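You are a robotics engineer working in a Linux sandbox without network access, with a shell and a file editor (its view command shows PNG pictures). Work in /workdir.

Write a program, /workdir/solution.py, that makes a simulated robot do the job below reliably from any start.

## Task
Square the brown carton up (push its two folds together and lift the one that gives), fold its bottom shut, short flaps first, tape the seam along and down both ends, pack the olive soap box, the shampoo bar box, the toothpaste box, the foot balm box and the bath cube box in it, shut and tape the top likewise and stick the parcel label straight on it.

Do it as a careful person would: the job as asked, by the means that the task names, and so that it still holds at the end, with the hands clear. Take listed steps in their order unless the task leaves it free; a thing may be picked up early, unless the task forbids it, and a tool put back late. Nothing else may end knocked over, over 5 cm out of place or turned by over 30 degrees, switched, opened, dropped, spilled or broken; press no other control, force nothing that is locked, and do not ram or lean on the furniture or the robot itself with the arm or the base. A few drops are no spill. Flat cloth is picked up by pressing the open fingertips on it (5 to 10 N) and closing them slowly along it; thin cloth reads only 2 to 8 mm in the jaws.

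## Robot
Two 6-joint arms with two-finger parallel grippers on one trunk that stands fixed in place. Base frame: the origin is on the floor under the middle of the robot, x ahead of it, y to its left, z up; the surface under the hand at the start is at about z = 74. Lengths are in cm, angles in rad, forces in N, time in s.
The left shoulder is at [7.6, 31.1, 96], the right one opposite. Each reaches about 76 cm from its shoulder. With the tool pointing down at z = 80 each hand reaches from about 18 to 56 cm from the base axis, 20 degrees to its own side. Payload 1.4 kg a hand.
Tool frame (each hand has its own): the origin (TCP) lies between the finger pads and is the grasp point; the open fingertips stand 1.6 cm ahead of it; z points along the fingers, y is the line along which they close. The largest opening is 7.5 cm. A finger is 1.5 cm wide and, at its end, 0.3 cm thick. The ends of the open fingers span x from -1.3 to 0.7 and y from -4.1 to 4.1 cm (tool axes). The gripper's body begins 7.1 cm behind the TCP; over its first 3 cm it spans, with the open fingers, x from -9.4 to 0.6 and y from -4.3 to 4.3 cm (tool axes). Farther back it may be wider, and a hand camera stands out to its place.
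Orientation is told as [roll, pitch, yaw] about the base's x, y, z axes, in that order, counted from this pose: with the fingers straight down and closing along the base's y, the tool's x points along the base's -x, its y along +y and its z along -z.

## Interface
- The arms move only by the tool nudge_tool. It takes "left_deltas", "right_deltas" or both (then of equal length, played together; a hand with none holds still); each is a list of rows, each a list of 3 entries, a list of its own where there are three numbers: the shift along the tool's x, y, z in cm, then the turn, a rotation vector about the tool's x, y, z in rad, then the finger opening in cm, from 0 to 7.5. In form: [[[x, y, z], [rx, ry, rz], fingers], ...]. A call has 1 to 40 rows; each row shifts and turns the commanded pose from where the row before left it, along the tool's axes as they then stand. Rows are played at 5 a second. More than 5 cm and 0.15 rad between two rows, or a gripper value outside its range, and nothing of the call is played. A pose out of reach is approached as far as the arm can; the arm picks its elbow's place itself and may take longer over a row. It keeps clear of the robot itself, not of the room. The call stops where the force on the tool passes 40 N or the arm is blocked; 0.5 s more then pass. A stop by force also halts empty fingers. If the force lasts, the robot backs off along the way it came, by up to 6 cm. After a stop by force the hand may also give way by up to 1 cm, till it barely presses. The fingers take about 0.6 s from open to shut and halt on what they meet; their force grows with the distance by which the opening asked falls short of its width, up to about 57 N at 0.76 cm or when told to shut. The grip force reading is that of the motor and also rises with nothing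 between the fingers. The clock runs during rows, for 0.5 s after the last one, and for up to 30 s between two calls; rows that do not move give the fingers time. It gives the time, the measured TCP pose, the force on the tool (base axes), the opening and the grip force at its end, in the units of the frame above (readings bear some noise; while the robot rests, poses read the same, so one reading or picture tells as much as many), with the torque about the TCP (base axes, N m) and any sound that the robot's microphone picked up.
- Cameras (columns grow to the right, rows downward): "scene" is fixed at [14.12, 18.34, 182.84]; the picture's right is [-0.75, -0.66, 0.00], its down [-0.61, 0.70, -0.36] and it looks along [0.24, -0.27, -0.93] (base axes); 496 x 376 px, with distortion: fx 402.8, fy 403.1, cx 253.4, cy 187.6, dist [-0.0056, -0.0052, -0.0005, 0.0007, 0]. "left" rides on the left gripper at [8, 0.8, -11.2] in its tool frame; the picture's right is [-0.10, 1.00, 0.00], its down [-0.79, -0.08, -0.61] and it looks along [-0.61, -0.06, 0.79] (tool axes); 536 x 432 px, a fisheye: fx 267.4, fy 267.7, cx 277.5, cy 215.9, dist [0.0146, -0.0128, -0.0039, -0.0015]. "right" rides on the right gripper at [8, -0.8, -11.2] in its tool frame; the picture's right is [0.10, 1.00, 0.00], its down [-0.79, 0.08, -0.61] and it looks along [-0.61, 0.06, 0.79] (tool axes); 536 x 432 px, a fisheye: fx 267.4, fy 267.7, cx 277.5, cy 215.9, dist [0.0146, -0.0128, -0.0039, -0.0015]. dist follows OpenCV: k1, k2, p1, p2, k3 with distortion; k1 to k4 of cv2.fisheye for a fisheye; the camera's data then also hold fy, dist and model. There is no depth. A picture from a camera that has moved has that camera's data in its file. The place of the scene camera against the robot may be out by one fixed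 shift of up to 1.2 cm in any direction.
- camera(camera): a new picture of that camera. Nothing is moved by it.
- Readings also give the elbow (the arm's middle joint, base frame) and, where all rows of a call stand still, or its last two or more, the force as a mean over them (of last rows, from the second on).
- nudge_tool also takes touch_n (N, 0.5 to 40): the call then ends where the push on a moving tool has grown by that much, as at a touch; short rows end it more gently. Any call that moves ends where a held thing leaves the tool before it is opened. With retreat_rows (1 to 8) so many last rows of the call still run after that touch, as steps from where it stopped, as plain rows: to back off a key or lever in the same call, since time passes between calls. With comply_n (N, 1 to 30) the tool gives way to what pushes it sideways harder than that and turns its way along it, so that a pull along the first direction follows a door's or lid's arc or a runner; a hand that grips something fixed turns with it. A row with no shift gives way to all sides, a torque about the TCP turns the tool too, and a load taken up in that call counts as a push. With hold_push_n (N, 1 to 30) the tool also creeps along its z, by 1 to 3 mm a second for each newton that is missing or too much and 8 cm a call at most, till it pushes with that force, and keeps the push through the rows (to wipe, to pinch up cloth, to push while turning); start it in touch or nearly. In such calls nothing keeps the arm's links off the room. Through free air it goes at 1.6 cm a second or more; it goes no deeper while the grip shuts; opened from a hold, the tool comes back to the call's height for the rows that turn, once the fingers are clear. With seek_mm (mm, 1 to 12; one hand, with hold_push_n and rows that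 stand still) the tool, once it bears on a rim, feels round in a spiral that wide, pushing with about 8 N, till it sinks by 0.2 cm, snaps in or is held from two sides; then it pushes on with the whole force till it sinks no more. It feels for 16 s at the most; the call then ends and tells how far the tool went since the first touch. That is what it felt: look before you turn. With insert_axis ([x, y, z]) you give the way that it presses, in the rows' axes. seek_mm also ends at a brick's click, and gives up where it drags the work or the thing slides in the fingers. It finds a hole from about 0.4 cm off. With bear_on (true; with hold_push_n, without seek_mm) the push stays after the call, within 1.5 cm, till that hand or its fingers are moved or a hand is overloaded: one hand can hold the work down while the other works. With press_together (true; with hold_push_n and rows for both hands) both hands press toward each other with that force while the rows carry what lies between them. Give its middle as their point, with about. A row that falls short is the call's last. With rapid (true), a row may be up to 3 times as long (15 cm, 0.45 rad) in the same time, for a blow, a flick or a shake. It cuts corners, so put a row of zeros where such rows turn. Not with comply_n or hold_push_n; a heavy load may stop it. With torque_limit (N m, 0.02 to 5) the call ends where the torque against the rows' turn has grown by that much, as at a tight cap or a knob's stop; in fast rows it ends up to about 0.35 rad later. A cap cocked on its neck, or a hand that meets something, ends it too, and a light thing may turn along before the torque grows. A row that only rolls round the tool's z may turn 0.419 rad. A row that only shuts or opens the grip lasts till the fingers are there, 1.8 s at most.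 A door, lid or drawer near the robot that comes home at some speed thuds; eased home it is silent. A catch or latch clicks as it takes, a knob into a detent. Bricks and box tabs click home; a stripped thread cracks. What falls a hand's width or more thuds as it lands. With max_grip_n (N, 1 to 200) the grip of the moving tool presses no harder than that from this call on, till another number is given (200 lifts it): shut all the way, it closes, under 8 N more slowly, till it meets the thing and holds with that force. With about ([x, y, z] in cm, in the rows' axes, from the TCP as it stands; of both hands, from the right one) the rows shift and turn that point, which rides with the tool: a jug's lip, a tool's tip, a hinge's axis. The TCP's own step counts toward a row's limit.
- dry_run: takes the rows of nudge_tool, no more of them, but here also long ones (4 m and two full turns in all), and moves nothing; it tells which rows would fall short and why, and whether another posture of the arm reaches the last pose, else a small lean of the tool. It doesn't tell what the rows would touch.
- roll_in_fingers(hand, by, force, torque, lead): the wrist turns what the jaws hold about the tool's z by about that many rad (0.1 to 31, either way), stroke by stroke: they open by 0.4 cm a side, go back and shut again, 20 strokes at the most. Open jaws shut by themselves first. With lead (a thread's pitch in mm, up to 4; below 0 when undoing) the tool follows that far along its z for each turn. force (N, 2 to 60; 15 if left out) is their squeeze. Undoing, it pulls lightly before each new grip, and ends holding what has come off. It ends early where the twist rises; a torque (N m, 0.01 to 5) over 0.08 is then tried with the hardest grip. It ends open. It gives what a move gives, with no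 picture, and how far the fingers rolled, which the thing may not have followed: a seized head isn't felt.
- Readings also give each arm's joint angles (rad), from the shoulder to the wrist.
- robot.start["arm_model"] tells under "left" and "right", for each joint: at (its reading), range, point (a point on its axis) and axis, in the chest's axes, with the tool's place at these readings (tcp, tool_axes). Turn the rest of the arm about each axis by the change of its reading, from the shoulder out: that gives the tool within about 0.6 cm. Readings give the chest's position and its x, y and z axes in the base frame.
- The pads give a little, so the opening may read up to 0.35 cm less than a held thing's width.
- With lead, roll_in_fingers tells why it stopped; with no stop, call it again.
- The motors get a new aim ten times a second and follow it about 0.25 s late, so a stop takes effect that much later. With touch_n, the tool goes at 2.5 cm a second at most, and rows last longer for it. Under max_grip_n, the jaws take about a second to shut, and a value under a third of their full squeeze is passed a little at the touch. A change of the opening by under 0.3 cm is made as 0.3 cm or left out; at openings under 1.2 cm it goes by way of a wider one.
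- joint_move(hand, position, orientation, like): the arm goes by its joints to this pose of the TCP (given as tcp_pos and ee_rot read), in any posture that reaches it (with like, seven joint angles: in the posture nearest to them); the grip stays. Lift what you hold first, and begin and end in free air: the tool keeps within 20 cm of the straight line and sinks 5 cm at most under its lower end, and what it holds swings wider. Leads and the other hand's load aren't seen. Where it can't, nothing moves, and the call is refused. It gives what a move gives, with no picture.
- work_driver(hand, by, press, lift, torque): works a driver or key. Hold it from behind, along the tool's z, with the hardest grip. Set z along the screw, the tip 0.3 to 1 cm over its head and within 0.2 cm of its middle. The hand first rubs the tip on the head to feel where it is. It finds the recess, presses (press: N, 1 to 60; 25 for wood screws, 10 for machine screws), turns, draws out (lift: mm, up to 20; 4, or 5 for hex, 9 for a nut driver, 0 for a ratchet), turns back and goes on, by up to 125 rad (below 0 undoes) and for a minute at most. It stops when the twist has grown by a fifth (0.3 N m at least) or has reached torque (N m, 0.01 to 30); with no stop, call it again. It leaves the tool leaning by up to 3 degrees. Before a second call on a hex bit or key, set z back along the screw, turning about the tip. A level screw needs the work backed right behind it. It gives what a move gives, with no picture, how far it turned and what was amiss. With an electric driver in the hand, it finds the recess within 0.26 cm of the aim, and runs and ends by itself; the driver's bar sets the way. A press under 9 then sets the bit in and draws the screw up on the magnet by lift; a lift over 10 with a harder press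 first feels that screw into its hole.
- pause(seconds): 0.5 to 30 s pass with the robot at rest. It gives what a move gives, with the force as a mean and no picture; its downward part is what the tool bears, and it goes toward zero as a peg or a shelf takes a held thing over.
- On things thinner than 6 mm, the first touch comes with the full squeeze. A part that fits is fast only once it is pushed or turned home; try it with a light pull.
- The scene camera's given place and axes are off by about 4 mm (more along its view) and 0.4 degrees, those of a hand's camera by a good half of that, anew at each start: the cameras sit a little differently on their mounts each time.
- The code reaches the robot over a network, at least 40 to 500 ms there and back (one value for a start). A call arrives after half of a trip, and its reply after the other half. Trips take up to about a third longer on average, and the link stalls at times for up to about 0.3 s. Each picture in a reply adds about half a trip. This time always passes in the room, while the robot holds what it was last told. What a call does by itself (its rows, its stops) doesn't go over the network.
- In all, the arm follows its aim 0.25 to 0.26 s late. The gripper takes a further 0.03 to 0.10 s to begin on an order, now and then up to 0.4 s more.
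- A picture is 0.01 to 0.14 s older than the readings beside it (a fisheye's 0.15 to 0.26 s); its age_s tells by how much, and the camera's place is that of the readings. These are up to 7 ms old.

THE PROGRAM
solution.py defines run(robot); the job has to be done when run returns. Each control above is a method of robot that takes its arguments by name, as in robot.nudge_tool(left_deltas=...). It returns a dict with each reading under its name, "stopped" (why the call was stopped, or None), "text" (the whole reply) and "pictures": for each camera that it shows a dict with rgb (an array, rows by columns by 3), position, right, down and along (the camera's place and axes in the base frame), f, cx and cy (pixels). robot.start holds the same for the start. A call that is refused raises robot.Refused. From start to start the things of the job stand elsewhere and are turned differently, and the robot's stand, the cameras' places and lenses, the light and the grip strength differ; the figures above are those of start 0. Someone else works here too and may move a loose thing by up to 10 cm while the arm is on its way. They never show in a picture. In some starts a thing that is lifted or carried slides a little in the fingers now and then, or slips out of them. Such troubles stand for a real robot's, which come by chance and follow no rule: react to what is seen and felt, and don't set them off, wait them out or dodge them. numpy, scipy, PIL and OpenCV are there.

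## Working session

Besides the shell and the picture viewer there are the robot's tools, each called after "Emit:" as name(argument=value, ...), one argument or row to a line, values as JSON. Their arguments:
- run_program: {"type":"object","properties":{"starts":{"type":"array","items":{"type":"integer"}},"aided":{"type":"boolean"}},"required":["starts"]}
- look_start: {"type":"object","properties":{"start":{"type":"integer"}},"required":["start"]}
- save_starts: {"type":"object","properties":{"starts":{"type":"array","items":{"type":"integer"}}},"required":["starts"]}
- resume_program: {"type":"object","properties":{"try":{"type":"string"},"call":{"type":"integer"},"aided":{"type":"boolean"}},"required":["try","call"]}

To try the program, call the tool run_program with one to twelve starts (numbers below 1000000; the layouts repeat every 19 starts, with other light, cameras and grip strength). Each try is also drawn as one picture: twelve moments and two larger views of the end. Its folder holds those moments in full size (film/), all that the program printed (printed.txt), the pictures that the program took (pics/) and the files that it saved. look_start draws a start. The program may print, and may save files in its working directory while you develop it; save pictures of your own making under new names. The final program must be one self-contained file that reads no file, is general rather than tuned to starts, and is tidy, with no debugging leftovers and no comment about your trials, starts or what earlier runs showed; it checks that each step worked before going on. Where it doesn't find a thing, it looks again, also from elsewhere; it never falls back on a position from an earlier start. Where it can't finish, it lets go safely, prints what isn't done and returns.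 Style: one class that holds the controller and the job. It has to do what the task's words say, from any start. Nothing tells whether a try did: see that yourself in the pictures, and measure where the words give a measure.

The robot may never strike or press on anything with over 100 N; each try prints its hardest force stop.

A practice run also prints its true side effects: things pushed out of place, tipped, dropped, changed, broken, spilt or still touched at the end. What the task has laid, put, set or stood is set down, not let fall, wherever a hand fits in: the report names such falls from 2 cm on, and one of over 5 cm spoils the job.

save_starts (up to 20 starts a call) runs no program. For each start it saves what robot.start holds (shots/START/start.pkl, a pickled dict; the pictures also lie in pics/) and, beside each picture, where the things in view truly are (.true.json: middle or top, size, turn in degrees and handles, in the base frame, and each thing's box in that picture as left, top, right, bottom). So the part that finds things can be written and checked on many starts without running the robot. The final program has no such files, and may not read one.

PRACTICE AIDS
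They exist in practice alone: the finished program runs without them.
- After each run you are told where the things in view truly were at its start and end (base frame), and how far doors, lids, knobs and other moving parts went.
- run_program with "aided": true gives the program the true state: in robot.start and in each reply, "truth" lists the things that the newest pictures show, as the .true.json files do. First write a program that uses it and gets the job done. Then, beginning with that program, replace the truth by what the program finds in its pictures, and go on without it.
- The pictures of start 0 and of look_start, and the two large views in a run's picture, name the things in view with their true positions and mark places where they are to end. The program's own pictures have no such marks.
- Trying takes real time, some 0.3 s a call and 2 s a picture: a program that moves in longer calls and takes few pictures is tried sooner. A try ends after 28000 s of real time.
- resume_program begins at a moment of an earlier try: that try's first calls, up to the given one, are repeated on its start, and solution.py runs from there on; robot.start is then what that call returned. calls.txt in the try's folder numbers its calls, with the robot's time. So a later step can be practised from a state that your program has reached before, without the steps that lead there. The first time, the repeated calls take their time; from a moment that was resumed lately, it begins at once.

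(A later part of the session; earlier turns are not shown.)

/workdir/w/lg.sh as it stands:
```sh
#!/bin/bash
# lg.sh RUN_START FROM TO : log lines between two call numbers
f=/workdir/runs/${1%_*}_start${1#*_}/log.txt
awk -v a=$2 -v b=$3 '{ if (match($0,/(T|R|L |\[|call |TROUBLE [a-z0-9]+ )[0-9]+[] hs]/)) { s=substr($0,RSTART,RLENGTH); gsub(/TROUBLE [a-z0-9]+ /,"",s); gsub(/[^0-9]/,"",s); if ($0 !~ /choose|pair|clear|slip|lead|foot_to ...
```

```bash
cd /workdir; w/lg.sh 086_311 225 256 230 | grep -v "find\[" | head -40; echo; w/lg.sh 086_317 50 112 190 | head -50
```

```text
   laid[229] gun (39 -48 21) err (-0.2 -0.7 0.5)
      top 1 (0.01 0.00)
   SEE[231] (40.6 -7.1 87.1) yaw -31 sh 91 fl (90 86 90 92) agree 0.94 sup 0.89 (1.16 1.00 1.05 1.06 1.08 1.10 1.14) | err (-0.3 -0.4) yaw -0.3 sh 0.0  [36.7, -13.8, 87.1] | exp (-0.1 -0.1) -1 -0
      tape (8 8 9 9 9 9 9 9 9 9 9) (0.76 0.81 0.81 0.81 0.81 0.81 0.82 0.83 0.83 0.83 0.84)
      tape (9 9 9) (1.06 1.06 1.06)
      tape (8 8 8) (0.71 0.71 0.71)
== tape1 call 237 t=554
   choose stop the carton's foot [(-0.42, 'right', (60, 50, 0))]
   pair tip the carton -0.33 {'left': (0, 50, 30), 'right': (60, 50, 0)} ['(0.36 4.95)', '(0.43 5.68)']
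      still (1.00 2.42)
  T240 slid wall=89 bbf=91 ftf=1 lbf=97 ltf=-1 rbf=99 rtf=1 ([40.9, -6.6, 87.1], -32.0, 90) 
       r: e=(-0.2 0.1 0.2) f=(0.1 0.3 -0.4) g=0.0 
  T241 tilted wall=89 bbf=91 fbf=90 ftf=1 lbf=97 rbf=99 rtf=1 ([38.7, -10.1, 86.3], -33.0, 69) 
       l: e=(0.2 0.1 -0.3) f=(0.6 -0.6 0.0) g=0.0 r: e=(-0.2 0.1 0.1) f=(0.0 0.2 -0.4) g=0.0 
  T244 over wall=89 bbf=91 fbf=90 lbf=96 rbf=98 ([35.1, -15.6, 80.7], -33.0, 31) 
       l: e=(0.1 -0.1 -0.3) f=(0.4 0.0 0.5) g=0.0 r: e=(0.0 0.2 -0.0) f=(-1.1 -1.8 1.3) g=0.0 
  T245 down wall=89 bbf=91 fbf=90 lbf=95 ltf=-1 rbf=98 ([36.4, -13.5, 74.2], -33.0, 0) 
       l: e=(0.1 -0.0 -0.3) f=(0.4 -0.1 0.5) g=0.0 r: e=(-0.1 0.1 -0.0) f=(-0.5 -0.8 0.7) g=0.0 
      top 0 (0.00 0.00)
      top 1 (0.00 0.00)
      top 0 (0.01 0.00)
      top -1 (0.00 0.00)
   SEE[248] (38.4 -10.2 79.3) yaw -34 sh 90 fl (14 -13 -6 -25) agree 0.96 sup 0.72 (0.92 1.12 0.68 0.92) | err (-2.5 -3.6) yaw -1.4 sh -0.0  [36.4, -13.5, 74.2] | exp (-4.8 -8.4) 3 0
== turn call 248 t=586
   pair take the carton by its flaps -0.5 {'left': (1, -10, 0, 7), 'right': (-1, 0, 0, 0)} ['(0.38 5.58)', '(0.23 5.16)']
      still (1.00 0.79)
  T252 gripped wall=89 bbf=91 btf=10 fbf=90 lbf=95 ltf=-1 rbf=98 ([37.0, -12.6, 74.2], -34.0, 0) 
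       l: e=(-0.1 -0.4 1.1) f=(0.9 -0.1 -4.2) g=0.0 r: e=(-0.3 -0.1 1.9) f=(0.4 2.2 -11.3) g=0.0 
!! TROUBLE p1 252 the carton's flaps are not in the fingers | None | lead_by_flaps < swing_round < bring_to < pack_box
Trouble: the carton's flaps are not in the fingers.
      top 1 (0.00 0.00)
      top 0 (0.00 0.00)
      top -1 (0.00 0.00)
      top 0 (0.00 0.00)

== survey call 50 t=114
   choose move the tape gun [(-0.0, 'right', (20, -1))]
   find[52h] gun 0.00/0.88/(-0.2) (55 -52 8) err (1.1 0.4 0.6)
  T55 gun wall=2  ([44.2, -6.5, 74.2], -82.0, 0) 
       r: e=(-0.0 -0.1 0.3) f=(0.8 0.0 -0.7) g=2.18 
   laid[62] gun (55 -52 27) err (1.6 0.7 1.1)
   choose move the toothpaste box [(-0.10, 'left', ((0, -20, 0, 0), ((46.0, 22.0, 75.5), 0), 180))]
   find[64h] toothpa 0.00/1.00/(-0.3) (44 17 162) err (-0.1 0.5 0.7)
  T66 picked toothpaste box wall=2  ([44.2, -6.5, 74.2], -82.0, 0) 
       l: e=(-0.1 0.1 0.3) f=(0.6 -0.3 -1.5) g=3.51 
   laid[71] toothpa (46 22 169) err (-0.4 0.6 0.7)
   choose move the bath cube box [(-2.84, 'left', ((0, -55, 3.15, 15), ((43.0, 49.0, 75.5), 0), 180))]
   find[73h] bath cu 0.00/0.95/(-0.2) (67 2 108) err (0.5 0.4 0.3)
  T75 picked bath cube box wall=2  ([44.2, -6.5, 74.2], -82.0, 0) 
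       l: e=(0.4 -0.3 1.5) f=(0.3 -0.2 -2.0) g=0.0 
!! TROUBLE room 75 the bath cube box is not in the fingers | None | pick < put_aside < fetch < clear_site
Trouble: the bath cube box is not in the fingers.
   choose move the foot balm box [(-1.12, 'right', ((2, -40, 0, 0), ((34.0, 13.0, 75.5), 30), 0))]
   find[84h] foot ba 0.77/0.92/(-0.2) (68 -16 37) err (1.3 1.3 1.9)
   !! near right -1.8 foot balm box in fingers<pick<put_aside
  T86 picked foot balm box wall=2  ([44.2, -6.5, 74.2], -82.0, 0) 
       r: e=(0.2 0.3 0.8) f=(1.5 0.4 -1.9) g=5.11 
   laid[91] foot ba (34 13 -1) err (0.9 0.4 0.7)
   choose move the foot balm box [(-0.03, 'left', ((1, -20, 0, 0), ((43.0, 49.0, 75.5), 0), 180))]
   find[94h] foot ba 0.73/1.00/(-0.5) (33 13 -2) err (-0.4 0.1 0.0)
  T96 picked foot balm box wall=2  ([44.2, -6.5, 74.2], -82.0, 0) 
       l: e=(-0.4 0.2 -0.3) f=(0.8 -0.2 0.8) g=4.96 
   laid[101] foot ba (43 49 117) err (-0.3 1.0 0.2)
   pair slide the flat carton -0.33 {'left': (12, 180, 20, 0), 'right': (12, 180, 0, 0)} ['(0.47 0.91)', '(0.68 1.15)']
      still (1.00 0.00)
  T106 pressed wall=2  ([44.2, -6.5, 74.2], -82.0, 0) 
       l: e=(-1.3 1.0 0.1) f=(2.8 -2.1 -10.6) g=2.11 r: e=(-0.3 0.2 0.3) f=(0.4 -0.5 -8.3) g=2.15 
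  T107 slid wall=2  ([46.4, -5.3, 74.2], -99.0, 0) 
       l: e=(-0.2 0.0 0.2) f=(2.7 0.6 -8.2) g=2.11 r: e=(0.6 -0.6 0.3) f=(-2.4 2.1 -8.3) g=1.89 
!! TROUBLE room 110 there is no way to reach the bath cube box | None | push_round < fetch < clear_site < make_room
Trouble: there is no way to reach the bath cube box.
```

```bash
cd /workdir; wc -l src/*.py; ls runs | tail -15
```

```text
   288 src/a_head.py
   313 src/b_sight.py
   338 src/c_motion.py
   277 src/d_see.py
   243 src/dev.py
   265 src/e_job.py
   308 src/f_flaps.py
   160 src/g_boxes.py
   185 src/h_clear.py
    85 src/i_gun.py
    93 src/j_label.py
   194 src/y_job.py
     4 src/z_run.py
  2753 total
080_start242
080_start246
085_start232
086_start302
086_start303
086_start305
086_start309
086_start311
086_start312
086_start314
086_start315
086_start316
086_start317
086_start318
086_start366
```

```bash
cd /workdir; cat src/y_job.py src/z_run.py src/i_gun.py
```

```text
    # ---------------------------------------------------------------- the job

    def withdraw(self):
        """Sets down what the hands carry, lets go of all else and takes the hands away."""
        def back_off(hand, *shifts):
            for by in shifts:
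                with contextlib.suppress(Trouble):
                    return self.move(**{hand: self.shifted(hand, by)}, step=1.5)

        for hand in SIDE:
            if self.carrying[hand] and self.carrying[hand][0] == "carton":
                self.carrying[hand] = None
                back_off(hand, -3.0 * UP)
            if self.carrying[hand] and self.carrying[hand][0] != "label" and self.opening(hand) < 1.2:
                self.held[hand] = self.carrying[hand] = None
        for hand in sorted(SIDE, key=lambda hand: not self.carrying[hand]):
            self.take_up(hand, self.aim[hand].gap)
            if self.carrying[hand]:
                back_off(hand, 10 * UP, 6 * UP, 3 * UP)
            elif not self.is_parked(hand):
                self.fingers(hand, min(self.opening(hand) + 2.5, 7.5) if self.opening(hand) > 0.1 else 0.0)
                back_off(hand, 2 * UP - 4 * self.aim[hand].R[:, 2], 5 * UP, 4 * UP + 3 * AHEAD)
        self.park(*(hand for hand in SIDE if not self.carrying[hand]))
        for hand in SIDE:
            if self.carrying[hand] and self.carrying[hand][0] == "gun":
                self.lay_gun(self.poses["gun"])
            elif self.carrying[hand] and self.carrying[hand][0] in BOXES:
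                self.park(hand)
                view = self.look("scene")
                for name in set(BOXES) - {*self.packed, self.carrying[hand][0]}:
                    self.find(name, view)
                self.put_aside(hand, self.carrying[hand][0])
        self.park()

    def look_over(self):
        """Finds the carton and the loose things anew."""
        if self.table is None:
            return
        if self.carton.shear < 10:
            self.locate("flat")
            view = self.look("scene")
        else:
            standing = self.carton.R[2, 2] > 0.5 and (max(self.carton.flaps) > 0 or self.packed)
            view = self.see_carton(*part_shut(self.carton) if standing else tumbled(self.carton))
        for name in ("gun", *BOXES):
            if name not in self.packed and not (name in self.blocks and self.refine(name, view, self.poses[name])):
                self.locate(name, view)

    def make_room(self):
        """Takes the gun and the boxes out of the carton's way."""
        self.ready_gun()
        self.clear_site(wait=True)
        self.place_flat()
        self.clear_site()

    def open_carton(self):
        """Squares the carton up and stands it on the site with its bottom flaps on top."""
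        for _ in range(8):
            tube, (place, yaw) = self.carton, self.site("fold")
            if tube.R[2, 2] > 0.5:
                if abs(tube.shear - 90) < 4:
                    return
                self.shear_square(place, yaw)
            elif tube.shear > 22:
                self.stand_up(place, yaw + 12)
            else:
                if self.tries:
                    self.make_room()
                self.place_flat()
                self.square_up()
            self.see_carton(tube)
        raise Trouble("the carton does not stay square")

    def bring_to(self, name):
        for _ in range(3):
            if self.is_at(name):
                return
            tube = self.carton
            self.swing_round(*self.site(name))
            self.see_carton(tube)

    def fold_shut(self):
        """Folds the flaps at the upper end, the short ones first."""
        self.let_flaps_up()
        if max(self.carton.flaps[1::2]) < 20:
            self.bring_to("fold")
            most = min(152 + 4 * self.tries, 160)
            self.shut_short_flaps(left=most, right=108 if self.carton.shut else most)
            self.see_carton()
            self.bring_to("tape")
        self.shut_long_flaps()
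        self.see_carton(*part_shut(self.carton))

    def tape_shut(self):
        """Tapes the seam at the upper end."""
        if self.tries:
            if min(self.carton.flaps) > 80 and self.taped():
                return
            self.fold_shut()
        self.locate("gun")
        self.ready_gun()
        self.take_gun()
        self.tape()
        self.park("left")
        self.lay_gun(self.poses["gun"])
        if not self.taped():
            self.let_flaps_up()
            raise Trouble("the tape does not lie along the seam and down both ends")

    def turn_over(self):
        """Stands the carton on its taped bottom."""
        if not self.carton.shut:
            self.note(self.carton._replace(R=self.carton.R * [1, -1, -1], shear=90.0, shut=True, flaps=(0, 0, 0, 0)))
        for _ in range(5):
            if self.carton.R[2, 2] > 0.5:
                return
            if self.carton.R[2, 2] < -0.5:
                self.tip_over()
            else:
                self.stand_up(*self.site("pack"))
            self.see_carton(*tumbled(self.carton))
        raise Trouble("the carton does not come to stand on its bottom")

    def pack_box(self, name):
        """Packs a box, and sees that it lies in the carton."""
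        self.clear_site()
        self.bring_to("pack")
        before, mishap = self.contents(), None
        try:
            try:
                self.pack(name)
            except NoWay:
                self.fetch(name)
                self.pack(name)
        except Trouble as trouble:
            mishap = trouble
            self.withdraw()
        changed = ndimage.binary_opening(np.linalg.norm(self.contents() - before, axis=-1) > 0.2, iterations=2)
        print("   changed", changed.sum() / 4)  #dbg
        if changed.sum() < 30 and (mishap or self.find(name, self.look("scene"))):
            raise mishap or Trouble(f"the {name} is not in the carton")
        self.packed.append(name)
        self.dbg_packed()  #dbg

    def stick_label(self):
        """Sticks the label on, and sees that it lies straight."""
        if self.carrying["right"] or not self.label_shows():
            if not self.carrying["right"]:
                self.take_label()
            self.lay_label()
            if not self.label_shows():
                raise Trouble("the label is not on the carton")
        self.press_label()
        self.see_carton()
        if not self.label_shows():
            raise Trouble("the label does not stay on the carton")
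        askew = abs(wrapped(self.poses["label"][2] - bearing(self.carton.R[:, 0]), 180))
        if askew > 8:
            print(f"The label has stuck {askew:.0f} degrees askew.")

    def attempt(self, step):
        """Does a step. After a trouble it lets go, looks again and takes the step up anew. Tells whether it is done."""
        for self.tries in range(5):
            try:
                if self.tries:
                    self.withdraw()
                    self.look_over()
                step()
                return True
            except (Trouble, self.robot.Refused) as trouble:
                self.dbg_trouble(trouble)  #dbg
                print(f"Trouble: {trouble}.")
        return False

    def steps(self):
        return [("find the things", self.survey), ("make room", self.make_room),
                ("square the carton up", self.open_carton), ("fold the bottom shut", self.fold_shut),
                ("tape the bottom", self.tape_shut), ("turn the carton over", self.turn_over),
                *((f"pack the {name}", functools.partial(self.pack_box, name)) for name in PLACES),
                ("fold the top shut", self.fold_shut), ("tape the top", self.tape_shut),
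                ("put the tape gun back", self.return_gun), ("stick the label on", self.stick_label)]

    def run(self):
        """Does the steps in their order; where one cannot be done, it leaves things safe and says what is left."""
        steps = self.steps()
        for k, (_, step) in enumerate(steps):
            if not self.attempt(step):
                self.attempt(self.withdraw)
                if self.gun_home is not None and step != self.return_gun:
                    self.attempt(self.return_gun)
                print("Not done: " + "; ".join(what for what, _ in steps[k:]) + ".")
                return
        print("The carton is packed, taped and labelled.")


def run(robot):
    CartonPacker(robot).run()

    # ---------------------------------------------------------------- the tape gun

    @staticmethod
    def gun_aim(centre, R, lean=18, side=1, gap=0.0):
        """The tool at the gun's handle, leaning toward its nose; for taping, with the camera on that side (1)."""
        hold = leaning(AHEAD, lean, side * AHEAD)
        return Aim(centre + R @ GUN_GRIP, R @ hold, gap, None, hold.T @ (GUN_ROLLER - GUN_GRIP))

    def at_gun(self, pose, grip, *heights, gap=0.0):
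        """The aims at and over the gun as it lies there."""
        return [self.gun_aim(np.array([*pose[:2], 76.9 + z]), turned(UP, pose[2]), *grip, gap) for z in heights]

    def take_gun(self, grip=(18, 1), lift=8):
        self.travel(right=self.at_gun(self.poses["gun"], grip, 8, gap=6.0), rest=2)
        self.confirm("gun", "right")
        if self.gun_home is None:
            self.gun_home = self.poses["gun"]
        self.move(right=self.at_gun(self.poses["gun"], grip, 4, 0, gap=6.0), step=2.0)
        self.fingers("right", 3.2, rest=1, max_grip_n=200)
        self.fingers("right", 0.0)
        self.dbg("gun", "right")  #dbg
        if abs(self.opening("right") - 2.2) > 0.4:
            raise Trouble("the tape gun's handle is not in the fingers")
        hold = self.gun_aim(np.zeros(3), np.eye(3), *grip)
        balls = np.column_stack([(GUN_BALLS[:, :3] - hold.p) @ hold.R, GUN_BALLS[:, 3]])
        self.held["right"] = Load(balls, (np.array([1.0, 0.0, -0.3]) - hold.p) @ hold.R, 4.5)
        self.carrying["right"] = "gun", grip
        del self.blocks["gun"]
        self.move(right=self.at_gun(self.poses["gun"], grip, lift), step=2.0)

    def lay_gun(self, pose, lift=7):
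        over, near, down = self.at_gun(pose, self.carrying["right"][1], lift, 1.5, 0)
        self.travel(right=over)
        self.move(right=near, step=2.0)
        self.move(right=down._replace(push=-5.5 * UP), step=0.5)
        self.held["right"] = self.carrying["right"] = None
        self.move(right=down)
        self.fingers("right", 6.0)
        self.set_pose("gun", pose)
        self.move(right=self.shifted("right", 8 * UP))
        self.dbg_thing("gun", pose)  #dbg

    def shift_gun(self, pose):
        """Lays the gun there, by whichever grip serves both places."""
        def plan(_, *grip):
            return [aim for place in (self.poses["gun"], pose) for aim in self.at_gun(place, grip, 8, 0, gap=6.0)]

        options = choices(graded((10, 20, 30, 40), 20, 40), graded((-1, 1)))
        self.take_gun(self.choose(["right"], plan, options, "move the tape gun", ignore=("gun", "table", *CARTON))[1], 4)
        self.lay_gun(pose, 4)

    def ready_gun(self):
        """Sees to it that the gun lies out of the way, and such that the hand can take it for taping."""
        def plan(_, *pose):
            return self.at_gun(pose, (18, 1), 8, 0, gap=6.0)

        def fits(pose, slack):
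            points = outline(moved(bulk_of("gun"), *pose)[::2], 4.0)
            return (self.rate("right", plan("right", *pose), ("gun", "table", *CARTON))[0] > 0.02 + 0.06 * slack
                    and min(block_distance(site, points).min() for site in sites) > 2 * slack
                    and self.room(points, ("gun",)) > 3 * slack - 1
                    and (not slack or self.table_margin([pose[:2]]) > min(margin, 6)))

        home = self.poses["gun"]
        sites = [level_block(*self.site("flat")[0], TABLE, (36, 52, 20))]
        if self.carton.shear < 10:
            sites += self.flat_sweep(self.flat_place(("gun", *BOXES)))
        margin = self.table_margin([home[:2]])
        if not fits(home, 0):
            options = choices(graded(range(-12, 13, 3), 0, 10), graded(range(-21, 10, 3), 0, 10), graded(range(0, 71, 5), 0, 40))
            pose = next((home + change for _, change in options if fits(home + change, 1)), None)
            if pose is None:
                raise Trouble("there is no room for the tape gun")
            self.shift_gun(pose)

    def return_gun(self):
        """Lays the gun back where it was."""
        for _ in range(3):
            self.locate("gun")
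            off = self.poses["gun"] - self.gun_home
            if np.hypot(*off[:2]) < 2.0 and abs(wrapped(off[2])) < 12:
                return
            self.shift_gun(self.gun_home)
        raise Trouble("the tape gun does not come to lie where it was")
```

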